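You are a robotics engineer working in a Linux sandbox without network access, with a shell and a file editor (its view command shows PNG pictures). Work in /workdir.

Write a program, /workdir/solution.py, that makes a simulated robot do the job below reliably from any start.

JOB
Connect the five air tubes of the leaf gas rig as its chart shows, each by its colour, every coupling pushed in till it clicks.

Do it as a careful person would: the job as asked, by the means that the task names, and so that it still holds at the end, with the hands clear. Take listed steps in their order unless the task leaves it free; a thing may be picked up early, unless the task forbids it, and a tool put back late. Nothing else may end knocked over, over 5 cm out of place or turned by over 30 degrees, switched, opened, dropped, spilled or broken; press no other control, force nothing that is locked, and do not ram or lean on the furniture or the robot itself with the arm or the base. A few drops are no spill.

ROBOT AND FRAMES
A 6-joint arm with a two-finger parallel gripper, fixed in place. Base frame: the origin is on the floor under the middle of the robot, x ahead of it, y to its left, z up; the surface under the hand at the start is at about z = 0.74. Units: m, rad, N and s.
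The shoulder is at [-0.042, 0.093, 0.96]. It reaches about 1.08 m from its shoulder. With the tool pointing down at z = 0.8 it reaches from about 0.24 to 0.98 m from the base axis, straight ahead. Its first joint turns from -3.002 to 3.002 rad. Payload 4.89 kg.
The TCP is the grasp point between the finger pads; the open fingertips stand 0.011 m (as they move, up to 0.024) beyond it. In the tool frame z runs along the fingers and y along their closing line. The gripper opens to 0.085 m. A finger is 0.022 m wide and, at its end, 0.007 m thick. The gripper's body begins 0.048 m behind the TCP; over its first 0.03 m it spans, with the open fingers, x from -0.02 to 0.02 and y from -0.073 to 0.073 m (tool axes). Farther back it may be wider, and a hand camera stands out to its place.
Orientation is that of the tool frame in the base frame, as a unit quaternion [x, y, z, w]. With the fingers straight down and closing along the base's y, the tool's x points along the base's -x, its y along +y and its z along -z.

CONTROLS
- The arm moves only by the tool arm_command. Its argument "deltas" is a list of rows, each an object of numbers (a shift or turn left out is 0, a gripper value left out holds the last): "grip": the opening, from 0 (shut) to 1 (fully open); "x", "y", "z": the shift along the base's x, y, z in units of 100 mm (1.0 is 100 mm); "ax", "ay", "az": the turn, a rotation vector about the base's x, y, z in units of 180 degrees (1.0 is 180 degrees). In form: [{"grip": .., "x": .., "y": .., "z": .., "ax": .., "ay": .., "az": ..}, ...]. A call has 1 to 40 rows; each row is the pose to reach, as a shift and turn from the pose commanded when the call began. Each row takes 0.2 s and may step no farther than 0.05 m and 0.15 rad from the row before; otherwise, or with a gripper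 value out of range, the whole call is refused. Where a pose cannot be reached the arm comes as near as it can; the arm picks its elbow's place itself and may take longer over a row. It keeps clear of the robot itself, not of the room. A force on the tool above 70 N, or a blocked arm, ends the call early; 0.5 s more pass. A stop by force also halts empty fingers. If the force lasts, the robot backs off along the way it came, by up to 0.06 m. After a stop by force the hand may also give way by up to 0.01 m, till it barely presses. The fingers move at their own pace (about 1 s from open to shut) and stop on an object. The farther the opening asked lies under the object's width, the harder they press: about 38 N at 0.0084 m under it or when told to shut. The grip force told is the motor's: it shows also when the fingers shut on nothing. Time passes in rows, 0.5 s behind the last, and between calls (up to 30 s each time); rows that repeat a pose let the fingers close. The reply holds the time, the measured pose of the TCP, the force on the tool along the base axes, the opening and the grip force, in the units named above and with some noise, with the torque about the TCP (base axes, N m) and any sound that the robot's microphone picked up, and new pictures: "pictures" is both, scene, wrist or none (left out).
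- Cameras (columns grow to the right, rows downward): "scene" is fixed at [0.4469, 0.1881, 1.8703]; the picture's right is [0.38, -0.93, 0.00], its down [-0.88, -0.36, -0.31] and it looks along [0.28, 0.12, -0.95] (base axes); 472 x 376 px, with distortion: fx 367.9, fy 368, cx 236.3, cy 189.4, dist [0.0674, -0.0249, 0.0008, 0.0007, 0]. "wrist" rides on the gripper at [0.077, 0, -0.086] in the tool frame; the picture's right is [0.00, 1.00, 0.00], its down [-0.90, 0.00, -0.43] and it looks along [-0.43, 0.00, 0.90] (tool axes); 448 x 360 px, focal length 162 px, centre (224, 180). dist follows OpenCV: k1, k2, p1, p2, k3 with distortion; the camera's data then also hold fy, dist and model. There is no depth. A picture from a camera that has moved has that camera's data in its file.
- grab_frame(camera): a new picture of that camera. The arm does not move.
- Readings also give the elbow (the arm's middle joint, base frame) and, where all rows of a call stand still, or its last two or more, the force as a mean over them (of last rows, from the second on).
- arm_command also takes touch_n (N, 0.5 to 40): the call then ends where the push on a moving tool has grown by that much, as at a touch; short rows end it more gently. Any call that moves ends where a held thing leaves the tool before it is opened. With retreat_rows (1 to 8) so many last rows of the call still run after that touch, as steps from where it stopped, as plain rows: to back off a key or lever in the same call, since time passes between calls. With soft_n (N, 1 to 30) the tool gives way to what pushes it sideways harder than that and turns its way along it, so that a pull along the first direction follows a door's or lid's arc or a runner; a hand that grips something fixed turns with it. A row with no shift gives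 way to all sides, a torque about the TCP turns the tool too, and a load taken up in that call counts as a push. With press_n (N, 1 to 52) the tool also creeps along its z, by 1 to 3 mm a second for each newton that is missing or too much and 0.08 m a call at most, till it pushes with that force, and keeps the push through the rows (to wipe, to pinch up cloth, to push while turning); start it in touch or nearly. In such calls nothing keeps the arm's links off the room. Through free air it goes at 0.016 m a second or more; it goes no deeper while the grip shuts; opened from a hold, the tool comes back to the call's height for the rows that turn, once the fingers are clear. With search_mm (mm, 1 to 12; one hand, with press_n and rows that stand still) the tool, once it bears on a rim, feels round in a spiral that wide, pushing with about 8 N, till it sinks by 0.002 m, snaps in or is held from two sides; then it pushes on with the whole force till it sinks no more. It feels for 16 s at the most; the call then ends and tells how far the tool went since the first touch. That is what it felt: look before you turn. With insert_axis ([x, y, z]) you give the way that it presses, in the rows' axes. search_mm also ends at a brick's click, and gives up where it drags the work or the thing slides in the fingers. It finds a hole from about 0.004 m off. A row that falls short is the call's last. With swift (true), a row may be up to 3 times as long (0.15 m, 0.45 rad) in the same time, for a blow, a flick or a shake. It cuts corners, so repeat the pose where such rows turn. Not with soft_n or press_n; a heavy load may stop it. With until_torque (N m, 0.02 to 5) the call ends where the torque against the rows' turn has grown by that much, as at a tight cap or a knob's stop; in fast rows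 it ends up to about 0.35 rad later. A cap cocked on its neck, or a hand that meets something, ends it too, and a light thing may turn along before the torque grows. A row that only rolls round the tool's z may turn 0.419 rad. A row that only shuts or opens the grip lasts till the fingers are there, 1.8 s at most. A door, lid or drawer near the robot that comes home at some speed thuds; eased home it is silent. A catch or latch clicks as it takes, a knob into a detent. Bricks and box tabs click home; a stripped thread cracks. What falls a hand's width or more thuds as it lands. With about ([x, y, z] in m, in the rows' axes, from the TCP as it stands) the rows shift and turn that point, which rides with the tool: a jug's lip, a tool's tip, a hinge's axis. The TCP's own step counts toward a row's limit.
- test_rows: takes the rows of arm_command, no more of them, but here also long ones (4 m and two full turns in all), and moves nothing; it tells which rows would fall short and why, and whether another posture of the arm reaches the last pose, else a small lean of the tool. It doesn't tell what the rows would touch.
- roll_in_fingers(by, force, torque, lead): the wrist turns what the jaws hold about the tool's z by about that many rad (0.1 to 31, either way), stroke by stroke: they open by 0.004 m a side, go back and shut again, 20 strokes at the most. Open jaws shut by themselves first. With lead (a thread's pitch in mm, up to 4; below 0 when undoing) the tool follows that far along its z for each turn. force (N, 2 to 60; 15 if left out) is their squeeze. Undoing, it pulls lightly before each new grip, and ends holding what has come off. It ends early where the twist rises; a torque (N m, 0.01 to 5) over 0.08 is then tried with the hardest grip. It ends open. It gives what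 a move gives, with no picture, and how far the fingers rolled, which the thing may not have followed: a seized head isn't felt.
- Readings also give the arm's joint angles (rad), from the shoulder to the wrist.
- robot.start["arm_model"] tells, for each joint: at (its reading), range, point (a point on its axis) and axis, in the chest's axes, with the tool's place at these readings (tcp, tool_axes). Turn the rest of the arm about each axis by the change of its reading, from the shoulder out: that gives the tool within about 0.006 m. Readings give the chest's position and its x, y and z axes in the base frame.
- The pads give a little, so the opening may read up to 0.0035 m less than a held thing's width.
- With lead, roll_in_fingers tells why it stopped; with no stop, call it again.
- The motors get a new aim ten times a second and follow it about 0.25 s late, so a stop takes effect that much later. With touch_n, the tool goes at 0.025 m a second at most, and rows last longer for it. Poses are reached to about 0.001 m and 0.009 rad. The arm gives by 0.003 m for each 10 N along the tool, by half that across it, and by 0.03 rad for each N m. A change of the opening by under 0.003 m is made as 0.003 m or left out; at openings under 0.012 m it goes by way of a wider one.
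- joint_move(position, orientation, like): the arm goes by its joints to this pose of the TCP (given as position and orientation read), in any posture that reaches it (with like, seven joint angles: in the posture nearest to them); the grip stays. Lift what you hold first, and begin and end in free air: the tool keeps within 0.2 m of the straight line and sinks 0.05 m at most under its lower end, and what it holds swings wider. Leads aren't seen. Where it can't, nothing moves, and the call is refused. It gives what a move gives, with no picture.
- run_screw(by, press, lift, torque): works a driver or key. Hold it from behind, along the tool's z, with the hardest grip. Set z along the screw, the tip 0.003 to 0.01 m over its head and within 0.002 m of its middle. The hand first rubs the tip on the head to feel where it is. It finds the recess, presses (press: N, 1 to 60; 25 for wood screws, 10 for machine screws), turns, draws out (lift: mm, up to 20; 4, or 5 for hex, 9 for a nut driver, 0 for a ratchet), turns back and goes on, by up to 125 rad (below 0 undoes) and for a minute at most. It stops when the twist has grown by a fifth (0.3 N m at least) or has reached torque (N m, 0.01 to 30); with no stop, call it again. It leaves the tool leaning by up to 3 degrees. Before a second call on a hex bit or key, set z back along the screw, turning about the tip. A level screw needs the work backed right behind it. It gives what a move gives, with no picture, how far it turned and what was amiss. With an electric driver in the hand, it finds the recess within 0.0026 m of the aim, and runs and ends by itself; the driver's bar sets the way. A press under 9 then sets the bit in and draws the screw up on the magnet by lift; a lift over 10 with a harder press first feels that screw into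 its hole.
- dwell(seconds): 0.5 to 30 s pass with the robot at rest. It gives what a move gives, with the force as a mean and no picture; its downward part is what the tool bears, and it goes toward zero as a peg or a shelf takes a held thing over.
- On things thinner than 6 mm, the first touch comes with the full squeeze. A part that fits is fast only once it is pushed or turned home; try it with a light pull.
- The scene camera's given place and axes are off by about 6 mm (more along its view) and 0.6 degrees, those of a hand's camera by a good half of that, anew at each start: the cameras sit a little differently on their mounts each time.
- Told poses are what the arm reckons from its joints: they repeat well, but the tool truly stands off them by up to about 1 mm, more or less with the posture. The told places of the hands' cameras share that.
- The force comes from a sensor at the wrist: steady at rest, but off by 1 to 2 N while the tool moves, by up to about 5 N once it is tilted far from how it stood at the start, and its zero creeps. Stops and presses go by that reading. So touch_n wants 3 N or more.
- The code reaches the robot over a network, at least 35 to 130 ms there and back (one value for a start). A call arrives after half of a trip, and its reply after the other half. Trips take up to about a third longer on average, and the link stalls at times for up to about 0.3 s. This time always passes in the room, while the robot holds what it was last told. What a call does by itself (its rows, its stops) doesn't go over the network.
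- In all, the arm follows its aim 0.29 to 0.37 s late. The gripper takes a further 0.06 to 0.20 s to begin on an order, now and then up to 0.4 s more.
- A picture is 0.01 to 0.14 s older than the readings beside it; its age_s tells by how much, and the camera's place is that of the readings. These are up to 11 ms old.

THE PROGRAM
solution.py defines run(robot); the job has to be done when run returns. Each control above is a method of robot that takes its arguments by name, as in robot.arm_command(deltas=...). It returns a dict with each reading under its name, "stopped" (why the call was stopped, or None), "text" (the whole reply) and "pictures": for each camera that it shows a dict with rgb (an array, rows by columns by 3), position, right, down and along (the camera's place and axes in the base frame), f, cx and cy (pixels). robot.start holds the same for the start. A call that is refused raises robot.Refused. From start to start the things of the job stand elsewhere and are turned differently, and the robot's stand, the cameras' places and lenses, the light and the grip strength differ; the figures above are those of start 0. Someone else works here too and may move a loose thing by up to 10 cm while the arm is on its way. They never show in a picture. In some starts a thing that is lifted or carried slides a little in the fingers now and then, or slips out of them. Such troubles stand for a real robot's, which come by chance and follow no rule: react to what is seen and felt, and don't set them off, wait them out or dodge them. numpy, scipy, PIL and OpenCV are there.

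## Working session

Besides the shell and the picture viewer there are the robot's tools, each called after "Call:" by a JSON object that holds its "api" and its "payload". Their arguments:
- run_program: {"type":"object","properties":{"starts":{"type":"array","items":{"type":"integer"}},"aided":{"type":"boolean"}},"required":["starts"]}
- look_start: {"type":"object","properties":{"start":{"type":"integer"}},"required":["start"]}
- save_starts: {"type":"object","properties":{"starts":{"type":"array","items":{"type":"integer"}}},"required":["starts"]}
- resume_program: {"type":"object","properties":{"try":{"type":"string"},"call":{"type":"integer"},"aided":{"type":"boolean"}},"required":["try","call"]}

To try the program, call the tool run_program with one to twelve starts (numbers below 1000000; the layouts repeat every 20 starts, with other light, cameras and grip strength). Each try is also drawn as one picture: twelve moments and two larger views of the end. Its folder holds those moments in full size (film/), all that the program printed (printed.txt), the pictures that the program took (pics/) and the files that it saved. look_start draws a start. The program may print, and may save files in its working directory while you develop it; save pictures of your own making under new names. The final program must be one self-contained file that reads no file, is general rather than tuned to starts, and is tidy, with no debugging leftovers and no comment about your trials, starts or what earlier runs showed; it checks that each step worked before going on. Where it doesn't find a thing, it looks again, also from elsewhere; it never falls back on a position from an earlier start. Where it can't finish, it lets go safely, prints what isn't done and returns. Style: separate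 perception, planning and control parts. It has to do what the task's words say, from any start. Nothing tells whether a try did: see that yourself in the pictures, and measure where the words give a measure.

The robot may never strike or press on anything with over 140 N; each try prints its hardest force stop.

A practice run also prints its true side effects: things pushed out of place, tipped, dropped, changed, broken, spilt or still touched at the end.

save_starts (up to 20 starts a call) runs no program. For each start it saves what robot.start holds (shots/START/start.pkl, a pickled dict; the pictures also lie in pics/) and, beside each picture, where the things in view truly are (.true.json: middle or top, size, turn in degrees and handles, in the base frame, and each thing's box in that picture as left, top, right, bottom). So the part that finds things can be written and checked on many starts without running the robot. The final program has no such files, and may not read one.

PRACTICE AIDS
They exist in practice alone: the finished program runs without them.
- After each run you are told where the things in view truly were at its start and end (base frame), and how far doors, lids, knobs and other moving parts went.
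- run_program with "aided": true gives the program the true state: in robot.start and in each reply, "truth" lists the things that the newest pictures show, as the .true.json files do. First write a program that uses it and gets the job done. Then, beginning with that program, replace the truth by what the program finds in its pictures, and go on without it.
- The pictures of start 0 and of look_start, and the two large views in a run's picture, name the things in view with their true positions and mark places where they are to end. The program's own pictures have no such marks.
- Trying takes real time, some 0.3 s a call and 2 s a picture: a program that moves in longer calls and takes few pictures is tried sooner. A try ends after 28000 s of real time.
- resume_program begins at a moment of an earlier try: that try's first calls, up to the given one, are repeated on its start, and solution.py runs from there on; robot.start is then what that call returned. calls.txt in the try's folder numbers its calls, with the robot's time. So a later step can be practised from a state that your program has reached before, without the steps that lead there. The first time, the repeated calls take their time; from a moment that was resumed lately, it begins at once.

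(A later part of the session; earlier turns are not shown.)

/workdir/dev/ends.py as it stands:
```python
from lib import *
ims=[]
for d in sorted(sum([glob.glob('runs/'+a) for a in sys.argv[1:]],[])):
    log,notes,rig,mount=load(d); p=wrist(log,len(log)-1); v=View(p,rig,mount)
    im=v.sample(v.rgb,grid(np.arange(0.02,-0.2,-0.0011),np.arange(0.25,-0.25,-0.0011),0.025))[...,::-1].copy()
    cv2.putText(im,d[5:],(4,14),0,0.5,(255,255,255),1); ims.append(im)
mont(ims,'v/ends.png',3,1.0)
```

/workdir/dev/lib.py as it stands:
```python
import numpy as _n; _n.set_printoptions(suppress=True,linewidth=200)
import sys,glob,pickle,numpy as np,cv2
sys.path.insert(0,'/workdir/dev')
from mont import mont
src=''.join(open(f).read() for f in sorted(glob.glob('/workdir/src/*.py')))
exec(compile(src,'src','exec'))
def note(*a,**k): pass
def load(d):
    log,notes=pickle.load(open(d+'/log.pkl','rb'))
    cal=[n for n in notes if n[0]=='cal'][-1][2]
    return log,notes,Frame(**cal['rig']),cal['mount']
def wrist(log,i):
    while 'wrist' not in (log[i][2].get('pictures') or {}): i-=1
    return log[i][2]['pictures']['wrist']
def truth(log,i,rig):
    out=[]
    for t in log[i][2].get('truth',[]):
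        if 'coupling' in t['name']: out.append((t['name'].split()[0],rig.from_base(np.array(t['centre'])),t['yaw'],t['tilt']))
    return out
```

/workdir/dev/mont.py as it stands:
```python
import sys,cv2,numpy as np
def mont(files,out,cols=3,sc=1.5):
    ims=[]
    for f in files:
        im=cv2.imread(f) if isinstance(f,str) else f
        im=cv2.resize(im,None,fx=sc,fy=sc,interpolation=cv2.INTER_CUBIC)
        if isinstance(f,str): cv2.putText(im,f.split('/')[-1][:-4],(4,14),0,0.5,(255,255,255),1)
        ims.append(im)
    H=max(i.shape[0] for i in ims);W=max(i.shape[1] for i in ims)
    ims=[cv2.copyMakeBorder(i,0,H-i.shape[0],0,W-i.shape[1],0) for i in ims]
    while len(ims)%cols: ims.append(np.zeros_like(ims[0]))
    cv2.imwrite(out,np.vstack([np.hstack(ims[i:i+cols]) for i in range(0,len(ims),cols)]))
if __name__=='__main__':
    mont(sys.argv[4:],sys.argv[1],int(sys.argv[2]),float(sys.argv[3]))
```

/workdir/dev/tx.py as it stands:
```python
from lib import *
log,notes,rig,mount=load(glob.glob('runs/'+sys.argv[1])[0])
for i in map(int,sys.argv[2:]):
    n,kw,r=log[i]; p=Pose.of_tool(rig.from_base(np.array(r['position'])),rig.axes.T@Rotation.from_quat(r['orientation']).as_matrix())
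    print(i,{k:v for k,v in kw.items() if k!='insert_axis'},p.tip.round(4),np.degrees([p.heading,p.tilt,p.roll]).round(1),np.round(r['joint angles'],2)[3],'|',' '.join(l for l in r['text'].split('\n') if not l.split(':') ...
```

Call:
{"api": "run_program", "payload": {"starts": [140,241,343,444,546,647,749,850,952,1053,1154,1259], "aided": true}}

```text
start 140: the program ran to its end; ended at 753 s after 339 calls; force stops 0; side effects: none; picture: runs/013_start140/film.png
truly, at the start (base frame, m): red tube middle [0.909, 0.122, 0.745]; red coupling middle [0.915, 0.218, 0.746], turned -20.0 degrees; red coupling middle [0.976, 0.193, 0.747], turned -25.0 degrees; yellow tube middle [0.553, 0.558, 0.743]; yellow coupling middle [0.567, 0.643, 0.746], turned -13.0 degrees; yellow coupling middle [0.619, 0.631, 0.746], turned -14.0 degrees; green tube middle [0.932, 0.115, 0.744]; green coupling middle [1.016, 0.16, 0.746], turned -82.0 degrees; green coupling middle [1.028, 0.1, 0.746], turned -81.0 degrees; blue tube middle [0.398, 0.605, 0.743]; blue coupling middle [0.414, 0.698, 0.746], turned -26.0 degrees; blue coupling middle [0.463, 0.675, 0.746], turned -26.0 degrees; purple tube middle [0.681, 0.241, 0.743]; purple coupling middle [0.641, 0.327, 0.746], turned 9.0 degrees; purple coupling middle [0.694, 0.335, 0.746], turned 9.0 degrees
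truly, at the end (base frame, m): red tube middle [0.589, 0.4, 0.77]; red coupling middle [0.579, 0.492, 0.78], turned -43.0 degrees; red coupling middle [0.668, 0.404, 0.78], turned -45.0 degrees; yellow tube middle [0.587, 0.366, 0.763]; yellow coupling middle [0.608, 0.463, 0.78], turned -45.0 degrees; yellow coupling middle [0.698, 0.374, 0.78], turned -45.0 degrees; green tube middle [0.624, 0.328, 0.762]; green coupling middle [0.638, 0.432, 0.78], turned -43.0 degrees; green coupling middle [0.727, 0.344, 0.78], turned -45.0 degrees; blue tube middle [0.725, 0.222, 0.761]; blue coupling middle [0.757, 0.314, 0.78], turned -45.0 degrees; blue coupling middle [0.816, 0.255, 0.779], turned -45.0 degrees; purple tube middle [0.754, 0.194, 0.761]; purple coupling middle [0.787, 0.285, 0.78], turned -45.0 degrees; purple coupling middle [0.846, 0.225, 0.78], turned -45.0 degrees; tube chart middle [0.921, 0.555, 0.873], turned -45.0 degrees
seated 10 tries [3, 3, 2, 2, 2]
All five tubes are connected.

start 241: the program ran to its end; ended at 552 s after 260 calls; force stops 0; side effects: none; picture: runs/013_start241/film.png
truly, at the start (base frame, m): red tube middle [0.728, 0.199, 0.743]; red coupling middle [0.746, 0.292, 0.746], turned -27.0 degrees; red coupling middle [0.794, 0.268, 0.746], turned -27.0 degrees; yellow tube middle [0.447, 0.67, 0.743]; green tube middle [0.84, 0.175, 0.743]; green coupling middle [0.922, 0.223, 0.746], turned -76.0 degrees; green coupling middle [0.935, 0.171, 0.746], turned -76.0 degrees; blue tube middle [0.207, 0.623, 0.743]; blue coupling middle [0.264, 0.698, 0.746], turned -53.0 degrees; blue coupling middle [0.297, 0.655, 0.746], turned -53.0 degrees; purple tube middle [0.63, 0.368, 0.743]; purple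 coupling middle [0.548, 0.416, 0.746], turned 43.0 degrees; purple coupling middle [0.588, 0.453, 0.746], turned 43.0 degrees
truly, at the end (base frame, m): red tube middle [0.458, 0.494, 0.761]; red coupling middle [0.472, 0.598, 0.78], turned -45.0 degrees; red coupling middle [0.562, 0.509, 0.78], turned -45.0 degrees; yellow tube middle [0.483, 0.469, 0.762]; yellow coupling middle [0.502, 0.569, 0.78], turned -45.0 degrees; yellow coupling middle [0.591, 0.48, 0.78], turned -46.0 degrees; green tube middle [0.515, 0.435, 0.764]; green coupling middle [0.532, 0.539, 0.78], turned -45.0 degrees; green coupling middle [0.621, 0.45, 0.78], turned -45.0 degrees; blue tube middle [0.618, 0.33, 0.761]; blue coupling middle [0.651, 0.42, 0.78], turned -45.0 degrees; blue coupling middle [0.71, 0.361, 0.78], turned -45.0 degrees; purple tube middle [0.648, 0.3, 0.761]; purple coupling middle [0.681, 0.391, 0.78], turned -45.0 degrees; purple coupling middle [0.74, 0.331, 0.78], turned -45.0 degrees; tube chart middle [0.876, 0.619, 0.873], turned -51.0 degrees
seated 10 tries [2, 2, 2, 2, 2]
All five tubes are connected.

start 343: the program ran to its end; ended at 623 s after 283 calls; force stops 0; side effects: none; picture: runs/013_start343/film.png
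truly, at the start (base frame, m): red tube middle [0.975, 0.212, 0.743]; red coupling middle [0.96, 0.306, 0.746], turned -7.0 degrees; red coupling middle [1.013, 0.299, 0.746], turned -7.0 degrees; yellow tube middle [0.397, 0.573, 0.743]; yellow coupling middle [0.402, 0.667, 0.746], turned -20.0 degrees; yellow coupling middle [0.453, 0.649, 0.746], turned -20.0 degrees; green tube middle [1.002, 0.192, 0.745]; green coupling middle [1.056, 0.267, 0.747], turned -57.0 degrees; green coupling middle [1.095, 0.226, 0.746], turned -54.0 degrees; blue tube middle [0.362, 0.668, 0.743]; blue coupling middle [0.366, 0.763, 0.746], turned -18.0 degrees; blue coupling middle [0.417, 0.745, 0.746], turned -18.0 degrees; purple tube middle [0.709, 0.322, 0.743]; purple coupling middle [0.615, 0.333, 0.746], turned 67.0 degrees; purple coupling middle [0.636, 0.382, 0.746], turned 67.0 degrees
truly, at the end (base frame, m): red tube middle [0.558, 0.502, 0.772]; red coupling middle [0.544, 0.599, 0.78], turned -44.0 degrees; red coupling middle [0.633, 0.51, 0.78], turned -45.0 degrees; yellow tube middle [0.574, 0.474, 0.767]; yellow coupling middle [0.662, 0.48, 0.78], turned -45.0 degrees; yellow coupling middle [0.573, 0.569, 0.78], turned -45.0 degrees; green tube middle [0.627, 0.441, 0.766]; green coupling middle [0.603, 0.538, 0.78], turned -42.0 degrees; green coupling middle [0.692, 0.45, 0.78], turned -45.0 degrees; blue tube middle [0.696, 0.334, 0.765]; blue coupling middle [0.781, 0.361, 0.78], turned -45.0 degrees; blue coupling middle [0.721, 0.42, 0.779], turned -46.0 degrees; purple tube middle [0.72, 0.299, 0.759]; purple coupling middle [0.751, 0.39, 0.78], turned -45.0 degrees; purple coupling middle [0.811, 0.331, 0.779], turned -45.0 degrees; tube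 chart middle [0.897, 0.661, 0.873], turned -39.0 degrees
truly, parts that move: glass office door turns from 0 (shut) to 100 (open) degrees: 92 at the start, 92 to 92 on the way, 92 at the end
seated 10 tries [2, 2, 3, 2, 2]
All five tubes are connected.

start 444: the program ran to its end; ended at 585 s after 277 calls; force stops 0; side effects: none; picture: runs/013_start444/film.png
truly, at the start (base frame, m): red tube middle [0.804, 0.127, 0.743]; red coupling middle [0.823, 0.22, 0.746], turned -27.0 degrees; red coupling middle [0.87, 0.194, 0.746], turned -30.0 degrees; yellow tube middle [0.539, 0.619, 0.743]; green tube middle [0.83, 0.025, 0.743]; green coupling middle [0.889, 0.09, 0.746], turned -60.0 degrees; green coupling middle [0.917, 0.066, 0.746], turned -53.0 degrees; blue tube middle [0.402, 0.792, 0.743]; blue coupling middle [0.487, 0.835, 0.746], turned -79.0 degrees; blue coupling middle [0.497, 0.782, 0.746], turned -79.0 degrees; purple tube middle [0.72, 0.322, 0.743]; purple coupling middle [0.67, 0.403, 0.746], turned 15.0 degrees; purple coupling middle [0.722, 0.417, 0.746], turned 15.0 degrees
truly, at the end (base frame, m): red tube middle [0.564, 0.459, 0.761]; red coupling middle [0.578, 0.563, 0.78], turned -45.0 degrees; red coupling middle [0.668, 0.474, 0.78], turned -45.0 degrees; yellow tube middle [0.591, 0.431, 0.762]; yellow coupling middle [0.609, 0.533, 0.78], turned -44.0 degrees; yellow coupling middle [0.698, 0.445, 0.78], turned -45.0 degrees; green tube middle [0.621, 0.4, 0.764]; green coupling middle [0.638, 0.504, 0.78], turned -45.0 degrees; green coupling middle [0.727, 0.414, 0.78], turned -45.0 degrees; blue tube middle [0.724, 0.295, 0.761]; blue coupling middle [0.757, 0.385, 0.78], turned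 -45.0 degrees; blue coupling middle [0.816, 0.326, 0.78], turned -45.0 degrees; purple tube middle [0.753, 0.266, 0.76]; purple coupling middle [0.786, 0.355, 0.78], turned -45.0 degrees; purple coupling middle [0.846, 0.296, 0.78], turned -45.0 degrees; tube chart middle [0.885, 0.642, 0.873], turned -50.0 degrees
seated 10 tries [2, 2, 2, 3, 2]
All five tubes are connected.

start 546: the program ran to its end; ended at 598 s after 290 calls; force stops 0; side effects: none; picture: runs/013_start546/film.png
truly, at the start (base frame, m): red tube middle [0.767, 0.057, 0.743]; red coupling middle [0.758, 0.151, 0.746], turned -11.0 degrees; red coupling middle [0.811, 0.141, 0.746], turned -11.0 degrees; yellow tube middle [0.43, 0.466, 0.743]; yellow coupling middle [0.444, 0.56, 0.746], turned -25.0 degrees; yellow coupling middle [0.493, 0.537, 0.746], turned -25.0 degrees; green tube middle [1.033, 0.001, 0.743]; green coupling middle [1.039, 0.096, 0.746], turned -20.0 degrees; blue tube middle [0.346, 0.544, 0.743]; blue coupling middle [0.357, 0.638, 0.746], turned -23.0 degrees; blue coupling middle [0.407, 0.618, 0.746], turned -23.0 degrees; purple tube middle [0.633, 0.161, 0.743]; purple coupling middle [0.542, 0.184, 0.746], turned 59.0 degrees; purple coupling middle [0.569, 0.231, 0.746], turned 59.0 degrees
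truly, at the end (base frame, m): red tube middle [0.529, 0.353, 0.761]; red coupling middle [0.543, 0.457, 0.78], turned -45.0 degrees; red coupling middle [0.632, 0.368, 0.78], turned -45.0 degrees; yellow tube middle [0.557, 0.324, 0.762]; yellow coupling middle [0.573, 0.427, 0.78], turned -45.0 degrees; yellow coupling middle [0.662, 0.338, 0.78], turned -45.0 degrees; green tube middle [0.586, 0.294, 0.763]; green coupling middle [0.603, 0.398, 0.779], turned -45.0 degrees; green coupling middle [0.692, 0.309, 0.78], turned -45.0 degrees; blue tube middle [0.688, 0.189, 0.761]; blue coupling middle [0.722, 0.279, 0.78], turned -45.0 degrees; blue coupling middle [0.781, 0.219, 0.78], turned -45.0 degrees; purple tube middle [0.719, 0.159, 0.761]; purple coupling middle [0.751, 0.249, 0.78], turned -45.0 degrees; purple coupling middle [0.811, 0.19, 0.78], turned -45.0 degrees; tube chart middle [0.946, 0.428, 0.873], turned -45.0 degrees
truly, parts that move: glass office door turns from 0 (shut) to 100 (open) degrees: 92 at the start, 92 to 92 on the way, 92 at the end
seated 10 tries [2, 2, 3, 2, 2]
All five tubes are connected.

start 647: the program ran to its end; ended at 723 s after 334 calls; force stops 0; side effects: none; picture: runs/013_start647/film.png
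truly, at the start (base frame, m): red tube middle [0.86, 0.264, 0.743]; red coupling middle [0.874, 0.358, 0.746], turned -26.0 degrees; red coupling middle [0.923, 0.334, 0.746], turned -26.0 degrees; yellow tube middle [0.365, 0.662, 0.743]; yellow coupling middle [0.408, 0.746, 0.746], turned -43.0 degrees; green tube middle [0.724, 0.099, 0.743]; green coupling middle [0.762, 0.186, 0.746], turned -40.0 degrees; green coupling middle [0.804, 0.151, 0.746], turned -40.0 degrees; blue tube middle [0.27, 0.714, 0.743]; blue coupling middle [0.31, 0.8, 0.746], turned -41.0 degrees; blue coupling middle [0.35, 0.765, 0.746], turned -41.0 degrees; purple tube middle [0.728, 0.192, 0.743]; purple coupling middle [0.71, 0.262, 0.746], turned 25.0 degrees; purple coupling middle [0.759, 0.284, 0.746], turned 25.0 degrees
truly, at the end (base frame, m): red tube middle [0.458, 0.493, 0.765]; red coupling middle [0.473, 0.599, 0.78], turned -45.0 degrees; red coupling middle [0.562, 0.51, 0.78], turned -45.0 degrees; yellow tube middle [0.488, 0.464, 0.762]; yellow coupling middle [0.502, 0.569, 0.78], turned -45.0 degrees; yellow coupling middle [0.592, 0.48, 0.78], turned -45.0 degrees; green tube middle [0.517, 0.435, 0.761]; green coupling middle [0.532, 0.539, 0.78], turned -45.0 degrees; green coupling middle [0.621, 0.45, 0.78], turned -45.0 degrees; blue tube middle [0.62, 0.329, 0.761]; blue coupling middle [0.651, 0.42, 0.78], turned -45.0 degrees; blue coupling middle [0.71, 0.361, 0.78], turned -45.0 degrees; purple tube middle [0.635, 0.346, 0.764]; purple coupling middle [0.68, 0.391, 0.78], turned -45.0 degrees; purple coupling middle [0.739, 0.332, 0.78], turned -48.0 degrees; tube chart middle [0.828, 0.673, 0.873], turned -50.0 degrees
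truly, parts that move: glass office door turns from 0 (shut) to 100 (open) degrees: 92 at the start, 92 to 92 on the way, 92 at the end
seated 10 tries [2, 7, 2, 2, 3]
All five tubes are connected.

start 749: the program ran to its end; ended at 561 s after 263 calls; force stops 0; side effects: none; picture: runs/013_start749/film.png
truly, at the start (base frame, m): red tube middle [0.772, 0.142, 0.743]; red coupling middle [0.794, 0.234, 0.746], turned -30.0 degrees; red coupling middle [0.841, 0.206, 0.746], turned -30.0 degrees; yellow tube middle [0.299, 0.654, 0.743]; yellow coupling middle [0.357, 0.733, 0.746], turned -65.0 degrees; yellow coupling middle [0.38, 0.685, 0.746], turned -65.0 degrees; green tube middle [0.778, 0.013, 0.743]; green coupling middle [0.808, 0.103, 0.746], turned -35.0 degrees; green coupling middle [0.852, 0.072, 0.746], turned -35.0 degrees; blue tube middle [0.193, 0.541, 0.743]; blue coupling middle [0.192, 0.636, 0.746], turned -16.0 degrees; blue coupling middle [0.244, 0.621, 0.746], turned -16.0 degrees; purple tube middle [0.58, 0.221, 0.743]; purple coupling middle [0.485, 0.215, 0.746], turned 77.0 degrees; purple coupling middle [0.497, 0.267, 0.746], turned 77.0 degrees
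truly, at the end (base frame, m): red tube middle [0.387, 0.422, 0.765]; red coupling middle [0.402, 0.528, 0.78], turned -45.0 degrees; red coupling middle [0.491, 0.439, 0.78], turned -45.0 degrees; yellow tube middle [0.424, 0.388, 0.763]; yellow coupling middle [0.432, 0.498, 0.78], turned -45.0 degrees; yellow coupling middle [0.52, 0.409, 0.78], turned -46.0 degrees; green tube middle [0.446, 0.364, 0.761]; green coupling middle [0.461, 0.468, 0.78], turned -45.0 degrees; green coupling middle [0.551, 0.379, 0.78], turned -45.0 degrees; blue tube middle [0.549, 0.257, 0.762]; blue coupling middle [0.58, 0.35, 0.78], turned -45.0 degrees; blue coupling middle [0.64, 0.29, 0.78], turned -45.0 degrees; purple tube middle [0.578, 0.229, 0.76]; purple coupling middle [0.61, 0.32, 0.78], turned -45.0 degrees; purple coupling middle [0.669, 0.261, 0.78], turned -45.0 degrees; tube chart middle [0.799, 0.556, 0.873], turned -42.0 degrees
truly, parts that move: glass office door turns from 0 (shut) to 100 (open) degrees: 92 at the start, 92 to 92 on the way, 92 at the end
seated 10 tries [2, 2, 2, 2, 2]
All five tubes are connected.

start 850: the program ran to its end; ended at 546 s after 264 calls; force stops 0; side effects: none; picture: runs/013_start850/film.png
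truly, at the start (base frame, m): red tube middle [0.722, 0.205, 0.748]; red coupling middle [0.745, 0.3, 0.746], turned -39.0 degrees; red coupling middle [0.787, 0.266, 0.746], turned -39.0 degrees; yellow tube middle [0.342, 0.532, 0.743]; yellow coupling middle [0.421, 0.584, 0.746], turned -73.0 degrees; yellow coupling middle [0.437, 0.532, 0.746], turned -73.0 degrees; green tube middle [0.949, 0.167, 0.743]; green coupling middle [0.989, 0.253, 0.746], turned -41.0 degrees; green coupling middle [1.03, 0.217, 0.746], turned -41.0 degrees; blue tube middle [0.23, 0.589, 0.743]; blue coupling middle [0.264, 0.678, 0.746], turned -37.0 degrees; blue coupling middle [0.307, 0.646, 0.746], turned -37.0 degrees; purple tube middle [0.763, 0.182, 0.743]; purple coupling middle [0.672, 0.208, 0.746], turned 58.0 degrees; purple coupling middle [0.701, 0.253, 0.746], turned 58.0 degrees
truly, at the end (base frame, m): red tube middle [0.499, 0.454, 0.764]; red coupling middle [0.508, 0.563, 0.78], turned -45.0 degrees; red coupling middle [0.597, 0.474, 0.78], turned -45.0 degrees; yellow tube middle [0.522, 0.43, 0.762]; yellow coupling middle [0.538, 0.533, 0.78], turned -45.0 degrees; yellow coupling middle [0.627, 0.444, 0.78], turned -45.0 degrees; green tube middle [0.551, 0.4, 0.764]; green coupling middle [0.568, 0.504, 0.78], turned -44.0 degrees; green coupling middle [0.657, 0.415, 0.78], turned -46.0 degrees; blue tube middle [0.653, 0.295, 0.762]; blue coupling middle [0.686, 0.385, 0.78], turned -45.0 degrees; blue coupling middle [0.746, 0.326, 0.781], turned -46.0 degrees; purple tube middle [0.683, 0.264, 0.76]; purple coupling middle [0.716, 0.355, 0.779], turned -45.0 degrees; purple coupling middle [0.775, 0.296, 0.78], turned -45.0 degrees; tube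 chart middle [0.881, 0.558, 0.873], turned -43.0 degrees
truly, parts that move: glass office door turns from 0 (shut) to 100 (open) degrees: 92 at the start, 92 to 92 on the way, 92 at the end
seated 10 tries [2, 2, 2, 2, 2]
All five tubes are connected.

start 952: the program ran to its end; ended at 580 s after 275 calls; force stops 0; side effects: none; picture: runs/013_start952/film.png
truly, at the start (base frame, m): red tube middle [0.595, 0.224, 0.743]; red coupling middle [0.643, 0.306, 0.747], turned -46.0 degrees; red coupling middle [0.68, 0.267, 0.746], turned -46.0 degrees; yellow tube middle [0.332, 0.578, 0.743]; yellow coupling middle [0.325, 0.672, 0.746], turned -12.0 degrees; yellow coupling middle [0.378, 0.661, 0.746], turned -12.0 degrees; green tube middle [0.938, 0.18, 0.743]; green coupling middle [0.964, 0.272, 0.746], turned -32.0 degrees; green coupling middle [1.01, 0.243, 0.746], turned -32.0 degrees; blue tube middle [0.375, 0.74, 0.743]; blue coupling middle [0.409, 0.828, 0.746], turned -37.0 degrees; blue coupling middle [0.452, 0.796, 0.746], turned -37.0 degrees; purple tube middle [0.607, 0.321, 0.743]; purple coupling middle [0.519, 0.357, 0.746], turned 52.0 degrees; purple coupling middle [0.553, 0.399, 0.746], turned 52.0 degrees
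truly, at the end (base frame, m): red tube middle [0.458, 0.495, 0.761]; red coupling middle [0.473, 0.599, 0.78], turned -45.0 degrees; red coupling middle [0.562, 0.509, 0.781], turned -45.0 degrees; yellow tube middle [0.487, 0.465, 0.762]; yellow coupling middle [0.502, 0.569, 0.781], turned -45.0 degrees; yellow coupling middle [0.591, 0.48, 0.78], turned -45.0 degrees; green tube middle [0.515, 0.435, 0.763]; green coupling middle [0.532, 0.539, 0.779], turned -45.0 degrees; green coupling middle [0.621, 0.45, 0.78], turned -45.0 degrees; blue tube middle [0.618, 0.33, 0.761]; blue coupling middle [0.651, 0.42, 0.78], turned -45.0 degrees; blue coupling middle [0.71, 0.361, 0.78], turned -45.0 degrees; purple tube middle [0.648, 0.3, 0.761]; purple coupling middle [0.681, 0.391, 0.78], turned -45.0 degrees; purple coupling middle [0.74, 0.331, 0.78], turned -45.0 degrees; tube chart middle [0.766, 0.724, 0.873], turned -38.0 degrees
seated 10 tries [2, 2, 3, 2, 2]
All five tubes are connected.

start 1053: the program ran to its end; ended at 566 s after 267 calls; force stops 0; side effects: none; picture: runs/013_start1053/film.png
truly, at the start (base frame, m): red tube middle [0.851, 0.2, 0.743]; red coupling middle [0.868, 0.292, 0.746], turned -25.0 degrees; red coupling middle [0.917, 0.269, 0.746], turned -24.0 degrees; yellow tube middle [0.304, 0.553, 0.743]; yellow coupling middle [0.368, 0.623, 0.746], turned -59.0 degrees; yellow coupling middle [0.396, 0.576, 0.746], turned -59.0 degrees; green tube middle [0.831, 0.055, 0.743]; green coupling middle [0.861, 0.146, 0.746], turned -35.0 degrees; green coupling middle [0.906, 0.115, 0.746], turned -35.0 degrees; blue tube middle [0.182, 0.684, 0.743]; blue coupling middle [0.257, 0.743, 0.746],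 turned -68.0 degrees; blue coupling middle [0.277, 0.692, 0.746], turned -68.0 degrees; purple tube middle [0.722, 0.236, 0.743]; purple coupling middle [0.627, 0.237, 0.746], turned 73.0 degrees; purple coupling middle [0.643, 0.288, 0.746], turned 73.0 degrees
truly, at the end (base frame, m): red tube middle [0.421, 0.459, 0.764]; red coupling middle [0.437, 0.563, 0.78], turned -45.0 degrees; red coupling middle [0.526, 0.474, 0.78], turned -45.0 degrees; yellow tube middle [0.452, 0.429, 0.763]; yellow coupling middle [0.467, 0.534, 0.78], turned -45.0 degrees; yellow coupling middle [0.556, 0.444, 0.78], turned -45.0 degrees; green tube middle [0.481, 0.399, 0.761]; green coupling middle [0.497, 0.504, 0.78], turned -45.0 degrees; green coupling middle [0.586, 0.415, 0.78], turned -45.0 degrees; blue tube middle [0.583, 0.293, 0.762]; blue coupling middle [0.615, 0.385, 0.78], turned -45.0 degrees; blue coupling middle [0.675, 0.325, 0.78], turned -45.0 degrees; purple tube middle [0.613, 0.265, 0.761]; purple coupling middle [0.645, 0.355, 0.78], turned -46.0 degrees; purple coupling middle [0.705, 0.296, 0.78], turned -45.0 degrees; tube chart middle [0.847, 0.556, 0.873], turned -49.0 degrees
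truly, parts that move: glass office door turns from 0 (shut) to 100 (open) degrees: 92 at the start, 92 to 92 on the way, 92 at the end
seated 10 tries [2, 2, 2, 2, 2]
All five tubes are connected.

start 1154: the program ran to its end; ended at 566 s after 262 calls; force stops 0; side effects: none; picture: runs/013_start1154/film.png
truly, at the start (base frame, m): red tube middle [0.571, 0.246, 0.749]; red coupling middle [0.632, 0.313, 0.746], turned -59.0 degrees; red coupling middle [0.666, 0.269, 0.747], turned -60.0 degrees; yellow tube middle [0.348, 0.723, 0.743]; yellow coupling middle [0.378, 0.813, 0.746], turned -35.0 degrees; yellow coupling middle [0.422, 0.782, 0.746], turned -35.0 degrees; green tube middle [0.688, 0.099, 0.743]; green coupling middle [0.7, 0.194, 0.746], turned -24.0 degrees; green coupling middle [0.749, 0.172, 0.746], turned -24.0 degrees; blue tube middle [0.167, 0.812, 0.743]; blue coupling middle [0.253, 0.851, 0.746], turned -82.0 degrees; blue coupling middle [0.261, 0.798, 0.746], turned -82.0 degrees; purple tube middle [0.617, 0.239, 0.743]; purple coupling middle [0.525, 0.259, 0.746], turned 62.0 degrees; purple coupling middle [0.55, 0.307, 0.746], turned 62.0 degrees
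truly, at the end (base frame, m): red tube middle [0.386, 0.497, 0.762]; red coupling middle [0.402, 0.599, 0.78], turned -45.0 degrees; red coupling middle [0.491, 0.509, 0.78], turned -45.0 degrees; yellow tube middle [0.416, 0.466, 0.761]; yellow coupling middle [0.432, 0.569, 0.78], turned -45.0 degrees; yellow coupling middle [0.521, 0.48, 0.78], turned -45.0 degrees; green tube middle [0.445, 0.435, 0.763]; green coupling middle [0.461, 0.539, 0.781], turned -45.0 degrees; green coupling middle [0.55, 0.45, 0.78], turned -45.0 degrees; blue tube middle [0.548, 0.33, 0.762]; blue coupling middle [0.58, 0.42, 0.78], turned -45.0 degrees; blue coupling middle [0.64, 0.361, 0.781], turned -45.0 degrees; purple tube middle [0.578, 0.3, 0.761]; purple coupling middle [0.61, 0.391, 0.78], turned -45.0 degrees; purple coupling middle [0.669, 0.331, 0.78], turned -45.0 degrees; tube chart middle [0.718, 0.72, 0.873], turned -52.0 degrees
seated 10 tries [2, 2, 2, 2, 2]
All five tubes are connected.

start 1259: the program ran to its end; ended at 618 s after 289 calls; force stops 0; side effects: none; picture: runs/013_start1259/film.png
truly, at the start (base frame, m): red tube middle [0.559, 0.18, 0.743]; red coupling middle [0.605, 0.262, 0.746], turned -46.0 degrees; red coupling middle [0.643, 0.224, 0.746], turned -46.0 degrees; yellow tube middle [0.208, 0.471, 0.743]; yellow coupling middle [0.192, 0.564, 0.746], turned -6.0 degrees; yellow coupling middle [0.245, 0.558, 0.746], turned -6.0 degrees; green tube middle [0.847, 0.136, 0.743]; green coupling middle [0.869, 0.229, 0.746], turned -30.0 degrees; green coupling middle [0.916, 0.202, 0.746], turned -30.0 degrees; blue tube middle [0.317, 0.651, 0.743]; blue coupling middle [0.355, 0.738, 0.746], turned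 -40.0 degrees; blue coupling middle [0.397, 0.704, 0.746], turned -40.0 degrees; purple tube middle [0.565, 0.291, 0.743]; purple coupling middle [0.507, 0.356, 0.746], turned 25.0 degrees; purple coupling middle [0.555, 0.378, 0.746], turned 26.0 degrees; tube chart middle [0.75, 0.569, 0.873], turned -42.0 degrees
truly, at the end (base frame, m): red tube middle [0.351, 0.46, 0.761]; red coupling middle [0.367, 0.563, 0.78], turned -45.0 degrees; red coupling middle [0.455, 0.474, 0.78], turned -45.0 degrees; yellow tube middle [0.39, 0.441, 0.763]; yellow coupling middle [0.485, 0.445, 0.78], turned -45.0 degrees; yellow coupling middle [0.397, 0.534, 0.78], turned -45.0 degrees; green tube middle [0.451, 0.425, 0.766]; green coupling middle [0.426, 0.504, 0.78], turned -45.0 degrees; green coupling middle [0.515, 0.415, 0.78], turned -45.0 degrees; blue tube middle [0.512, 0.295, 0.76]; blue coupling middle [0.545, 0.385, 0.78], turned -45.0 degrees; blue coupling middle [0.604, 0.326, 0.78], turned -46.0 degrees; purple tube middle [0.542, 0.355, 0.813]; purple coupling middle [0.573, 0.355, 0.781], turned -47.0 degrees; purple coupling middle [0.525, 0.375, 0.751], turned -105.0 degrees; tube chart middle [0.75, 0.569, 0.873], turned -42.0 degrees
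seated 10 tries [2, 3, 2, 2, 3]
All five tubes are connected.
```

```bash
cd /workdir && python3 dev/story.py 013_start1259 | cut -c1-700 | grep 'purple\|end\|!!'; python3 dev/ends.py '013*'
```

```text
 |1 first {'rings': 6} |7 rings {'n': [6, 7, 6, 6, 6, 6, 8], 'misfit': np.float64(0.07187124848795179)} |10 survey {'red': 2, 'yellow': 2, 'green': 1, 'blue': 2, 'purple': 2}
[123] == purple |125 drag pinch [-0.111 -0.138  0.   ] h57 c1.9 -> [-0.146 -0.118  0.   ] h57 |130 take short0.0 w3.2 True
[134] == purple |139 measure n3 [-0.082 -0.048  0.007] h56 p-3 err[-1.1 -0.3 -0.9] dh1 tp0 |139 grasp tilt16 o0.03 cost0.0 port7 aside-0.03 c0.0 |144 take short0.0 w13.0 True |149 held w13.0 err[-2.   0.3 -0.8] dh0 tp0 |157 snap -9.6:3 -8.2:8 -6.7:11 -6.1:14 -5.3:18 -1.2:11 g[0.3 1.8]
[160] == purple |164 measure n3 [-0.126 -0.158  0.007] h-55 p1 err[-1.2  0.5 -1.3] dh-0 tp0 |164 grasp tilt16 o0.03 cost0.0 port9 asideNone c0.0 |169 take short0.0 w13.0 True |172 held w13.0 err[-1.1 -0.4 -1.1] dh-0 tp0 |180 snap -8.6:3 -7.7:6 -6.2:9 -5.1:13 -4.5:16 -0.6:9 g[-0.1  1.3]
[260] == blue |264 measure n3 [-0.132 -0.174  0.007] h-60 p2 err[-1.   0.9 -1.4] dh-0 tp0 |264 grasp tilt16 o0.03 cost1.1 port8 asideNone c0.0 |269 take short0.0 w13.0 True |272 held w13.0 err[-0.7  0.4 -0.8] dh-0 tp0 |280 snap -9.1:3 -7.7:7 -6.4:9 -5.5:13 -5:17 -0.8:11 g[-0.2  1.8] |286 !! heard pop |288 c0.90 |288 p0:-1.6 |288 c0.89 |288 p3:-0.0 |288 c0.88 |288 p4:-1.2 |288 c0.84 |288 p1:-1.0 |288 c1.00 |288 p7:-2.3 |288 c0.89 |288 p9:0.1 |288 c0.89 |288 p2:0.1 |288 c0.91 |288 p5:-0.3 |288 c0.92 |288 p6:-0.7 |288 c0.87 |288 p8:-0.4 |289 end {'seated': {0: 'red', 3: 'red', 4: 'yellow', 1: 'yellow', 7: 'purple', 9: 'purple', 2: 'green', 5: 'green', 6: 'blue', 8: 'blue'}, 'tries': {'red': 2, 
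```

View /workdir/v/ends.png

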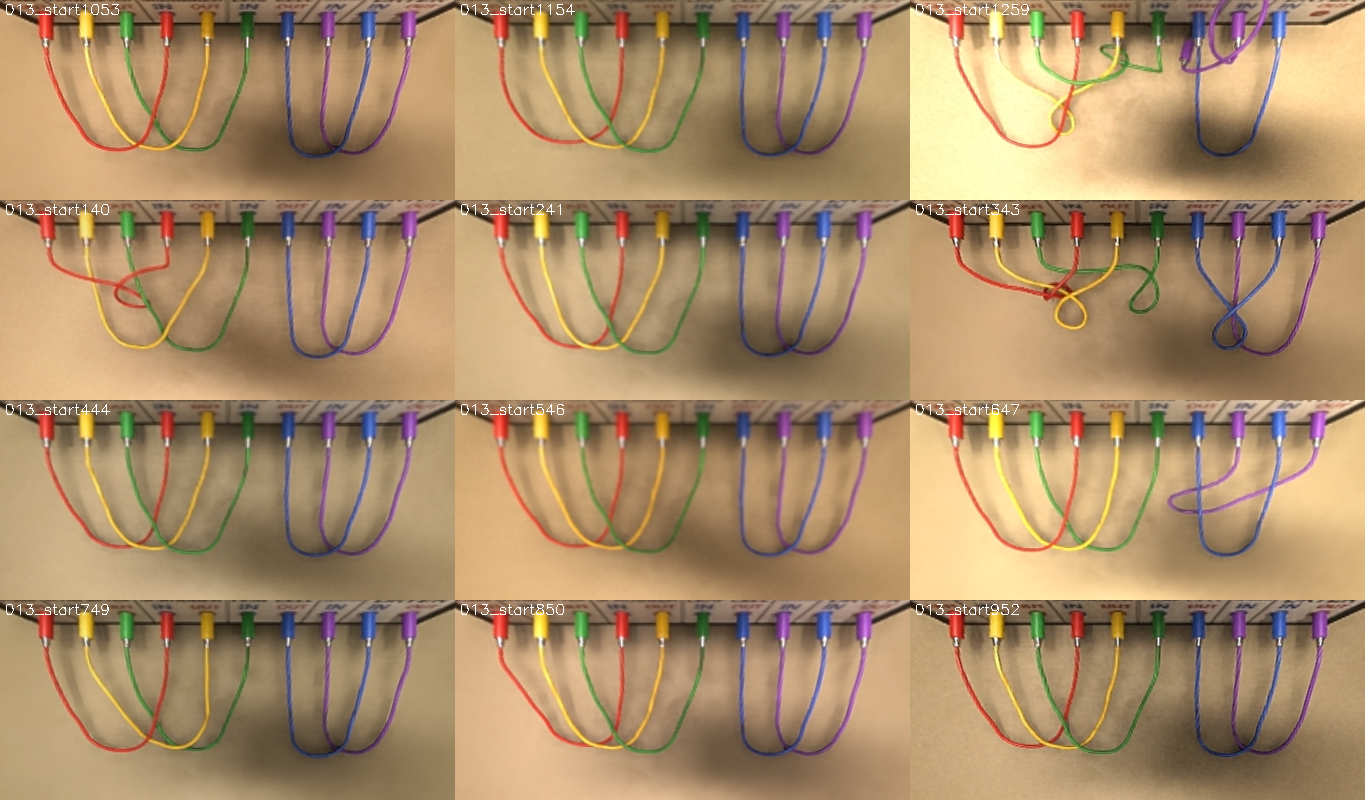

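```bash
cd /workdir && cat > dev/seq.py <<'E'
from lib import *
d=glob.glob('runs/'+sys.argv[1])[0]; log,notes,rig,mount=load(d); a=[]
for i in map(int,sys.argv[2:]):
    im=wrist(log,i)['rgb'][...,::-1].copy(); cv2.putText(im,str(i),(4,14),0,0.5,(255,255,255),1); a.append(im)
mont(a,'v/a.png',3,1.1)
E
python3 dev/seq.py 013_start1259 262 263 272 284 285 286; python3 dev/tx.py 013_start1259 269 270 271 280 282 283 284 285 286 | cut -c1-200; python3 dev/story.py 013_start343 | cut -c1-200;  python3 dev/story.py 013_start1259 | cut -c1-170
```

```text
269 {} [-0.133  -0.172   0.0041] [-60.5  16.   -0. ] 2.24 | force: [1.4, 0.6, 1.7] mean force: [1.24, 0.39, 1.49] grip_width: 0.013 joints allow a turn about the tool's z of: [2.443, -3.491]
270 {} [-0.1331 -0.172   0.0335] [-60.5  16.   -0. ] 2.23 | force: [1.1, 0.5, 0.4] grip_width: 0.013 joints allow a turn about the tool's z of: [2.443, -3.491]
271 {} [-0.0553 -0.1463  0.0628] [-0.1 16.1 -0.2] 2.08 | force: [0.5, 1.1, 0.9] grip_width: 0.013 joints allow a turn about the tool's z of: [3.491, -2.443]
280 {} [-0.0163 -0.1472  0.0383] [ 0.2 15.2  0.3] 1.97 | force: [-6.8, -6.0, 0.9] mean force: [-7.2, -6.06, 1.11] grip_width: 0.013 joints allow a turn about the tool's z of: [3.491, -2.443] heard: sn
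282 {} [-0.0155 -0.1479  0.0379] [ 0.2 15.2  0.4] 1.97 | force: [0.6, 1.4, 0.7] mean force: [-0.27, 1.33, 0.85] grip_width: 0.0295 joints allow a turn about the tool's z of: [3.491, -2.443]
283 {} [-0.0306 -0.1482  0.0909] [ 0.2 15.2  0.4] 1.98 | force: [0.4, 0.9, -0.4] grip_width: 0.0295 joints allow a turn about the tool's z of: [3.491, -2.443]
284 {'pictures': 'wrist'} [ 0.0031 -0.1694  0.1128] [ 0.  15.1  0.4] 1.85 | force: [-1.1, 0.5, -2.1] mean force: [-1.17, 0.22, -2.41] grip_width: 0.0295 joints allow a turn about the tool's z of: [3.4
285 {'pictures': 'wrist'} [ 0.0024 -0.0854  0.1134] [-0.  14.7  0.1] 1.91 | force: [1.7, -1.9, -2.0] mean force: [1.67, -2.23, -2.02] grip_width: 0.0299 joints allow a turn about the tool's z of: [3.3
286 {'pictures': 'wrist'} [ 0.0026 -0.0005  0.1139] [ 0.1 14.7  0.1] 1.93 | force: [1.2, 0.0, 0.1] mean force: [1.18, -0.03, 0.09] grip_width: 0.0295 joints allow a turn about the tool's z of: [3.316,
 |1 first {'rings': 9} |7 rings {'n': [9, 8, 7, 6, 6, 7, 7], 'misfit': np.float64(0.04313357884873881)} |10 survey {'red': 2, 'yellow': 2, 'green': 2, 'blue': 2, 'purple': 2}
[10] == purple |14 measure n3 [-0.1   -0.031  0.007] h112 p0 err[ 0.7 -0.4  0.3] dh-0 tp0 |14 grasp tilt16 o0.03 cost0.0 port9 aside0.03 c0.0 |20 take short0.0 w12.9 True |26 held w12.9 err[-1.1  0.2 
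[37] == purple |41 measure n3 [-0.095 -0.095  0.008] h40 p-2 err[-0.6  0.2 -0.4] dh-0 tp0 |41 grasp tilt16 o0.03 cost0.0 port7 asideNone c0.0 |46 take short0.0 w12.9 True |49 held w12.9 err[-0.9 -0.1 
[60] == blue |64 measure n3 [-0.022  0.43   0.007] h27 p0 err[-0.9 -0.5 -0.2] dh-0 tp0 |64 grasp tilt16 o0.03 cost0.0 port8 aside0.09 c0.0 |69 take short0.0 w12.9 True |75 held w12.9 err[-1.2 -0.1 -1.
[86] == blue |90 measure n3 [-0.114 -0.062  0.01 ] h90 p-12 err[-0.4  1.1 -0.1] dh-3 tp10 |90 grasp tilt4 o0.03 cost0.0 port6 asideNone c0.0 |95 take short0.0 w12.9 True |98 held w12.9 err[-0.1 -0.1  
[111] == green |115 measure n3 [ 0.115 -0.408  0.008] h-11 p-3 err[-0.1  1.1 -0.3] dh1 tp2 |115 grasp tilt32 o0.03 cost1.0 port2 aside-0.0 c0.0 |120 take short0.0 w12.9 True |126 held w12.9 err[ 0.4  
[138] == green |140 drag pinch [-0.053  0.07   0.   ] h23 c0.1 -> [-0.108  0.166  0.   ] h23 |145 take short0.0 w2.7 True
[149] == green |153 measure n3 [-0.047  0.134  0.008] h19 p1 err[-0.2  0.5  0.2] dh-0 tp0 |153 grasp tilt24 o0.03 cost0.4 port5 asideNone c0.0 |158 take short0.0 w12.9 True |161 held w12.9 err[ 0.6  0
[173] == yellow |177 measure n3 [-0.064  0.337  0.007] h26 p-3 err[-0.3  0.4  0. ] dh1 tp0 |177 grasp tilt16 o0.03 cost0.0 port4 aside0.12 c0.0 |182 take short0.0 w12.9 True |187 held w12.9 err[-0.5 -
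[199] == yellow |203 measure n3 [-0.116  0.114  0.006] h104 p-2 err[-0.2 -0.2 -1.9] dh1 tp0 |203 grasp tilt16 o0.03 cost0.0 port1 asideNone c0.0 |209 take short0.0 w12.9 True |212 held w12.9 err[-0.7 
[223] == red |227 measure n3 [ 0.105 -0.355  0.009] h20 p-5 err[-0.8  0.8  0.8] dh-2 tp0 |227 grasp None port3 aside0.12 c0.0 |230 measure n3 [ 0.075 -0.312  0.008] h23 p-0 err[-0.4  0.5 -0.4] dh0 tp0
[253] == red |257 measure n3 [-0.107  0.267  0.007] h101 p0 err[ 0.1 -0.1 -1. ] dh-0 tp0 |257 grasp tilt16 o0.03 cost0.0 port3 asideNone c0.0 |262 take short0.0 w12.9 True |265 held w12.9 err[-0.1  0.
 |1 first {'rings': 6} |7 rings {'n': [6, 7, 6, 6, 6, 6, 8], 'misfit': np.float64(0.07187124848795179)} |10 survey {'red': 2, 'yellow': 2, 'green': 1, 'blue': 2, 'purple'
[10] == red |14 measure n3 [-0.058 -0.192  0.006] h-1 p2 err[-0.9  0.3 -1.4] dh0 tp0 |14 grasp tilt16 o0.03 cost0.1 port0 aside-0.03 c0.0 |19 take short0.0 w13.0 True |24
[35] == red |39 measure n3 [-0.073  0.099  0.005] h-29 p1 err[-1.5  0.6 -2.5] dh0 tp0 |39 grasp tilt16 o0.03 cost0.0 port3 asideNone c0.0 |44 take short0.0 w13.0 True |47
[58] == yellow |62 measure n3 [-0.135  0.313  0.006] h39 p-1 err[-0.6  0.2 -0.8] dh1 tp0 |62 grasp tilt16 o0.03 cost0.0 port4 aside0.06 c0.0 |67 take short0.0 w13.0 True 
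[84] == yellow |88 measure n2 [-0.082  0.091  0.007] h89 p-5 err[-0.7 -0.3 -1.2] dh0 tp0 |88 grasp tilt0 o0.03 cost4.3 port1 asideNone c0.0 |89 drag coupling [-0.082  0.0
[98] == yellow |103 measure n3 [-0.106  0.123  0.006] h87 p-3 err[-0.8 -1.  -1. ] dh-1 tp0 |103 grasp tilt16 o0.03 cost0.0 port1 asideNone c0.0 |108 take short0.0 w13.0 T
[123] == purple |125 drag pinch [-0.111 -0.138  0.   ] h57 c1.9 -> [-0.146 -0.118  0.   ] h57 |130 take short0.0 w3.2 True
[134] == purple |139 measure n3 [-0.082 -0.048  0.007] h56 p-3 err[-1.1 -0.3 -0.9] dh1 tp0 |139 grasp tilt16 o0.03 cost0.0 port7 aside-0.03 c0.0 |144 take short0.0 w13.0 
[160] == purple |164 measure n3 [-0.126 -0.158  0.007] h-55 p1 err[-1.2  0.5 -1.3] dh-0 tp0 |164 grasp tilt16 o0.03 cost0.0 port9 asideNone c0.0 |169 take short0.0 w13.0 
[183] == green |187 measure n2 [ 0.105 -0.402  0.007] h15 p-1 err[-1.   0.5  0.3] dh1 tp0 |187 grasp tilt16 o0.03 cost0.0 port2 aside0.12 c0.0 |192 take short0.0 w13.0 Tr
[210] == green |214 measure n3 [-0.125  0.207  0.009] h97 p-5 err[-0.5 -0.5 -0.4] dh-1 tp6 |214 grasp tilt11 o0.03 cost0.0 port5 asideNone c0.0 |219 take short0.0 w13.0 T
[234] == blue |238 measure n3 [0.104 0.32  0.006] h6 p2 err[-0.1 -0.3 -0.9] dh1 tp0 |238 grasp tilt16 o0.03 cost0.0 port6 aside-0.12 c0.0 |243 take short0.0 w13.0 True |2
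[260] == blue |264 measure n3 [-0.132 -0.174  0.007] h-60 p2 err[-1.   0.9 -1.4] dh-0 tp0 |264 grasp tilt16 o0.03 cost1.1 port8 asideNone c0.0 |269 take short0.0 w13.0 Tr
```

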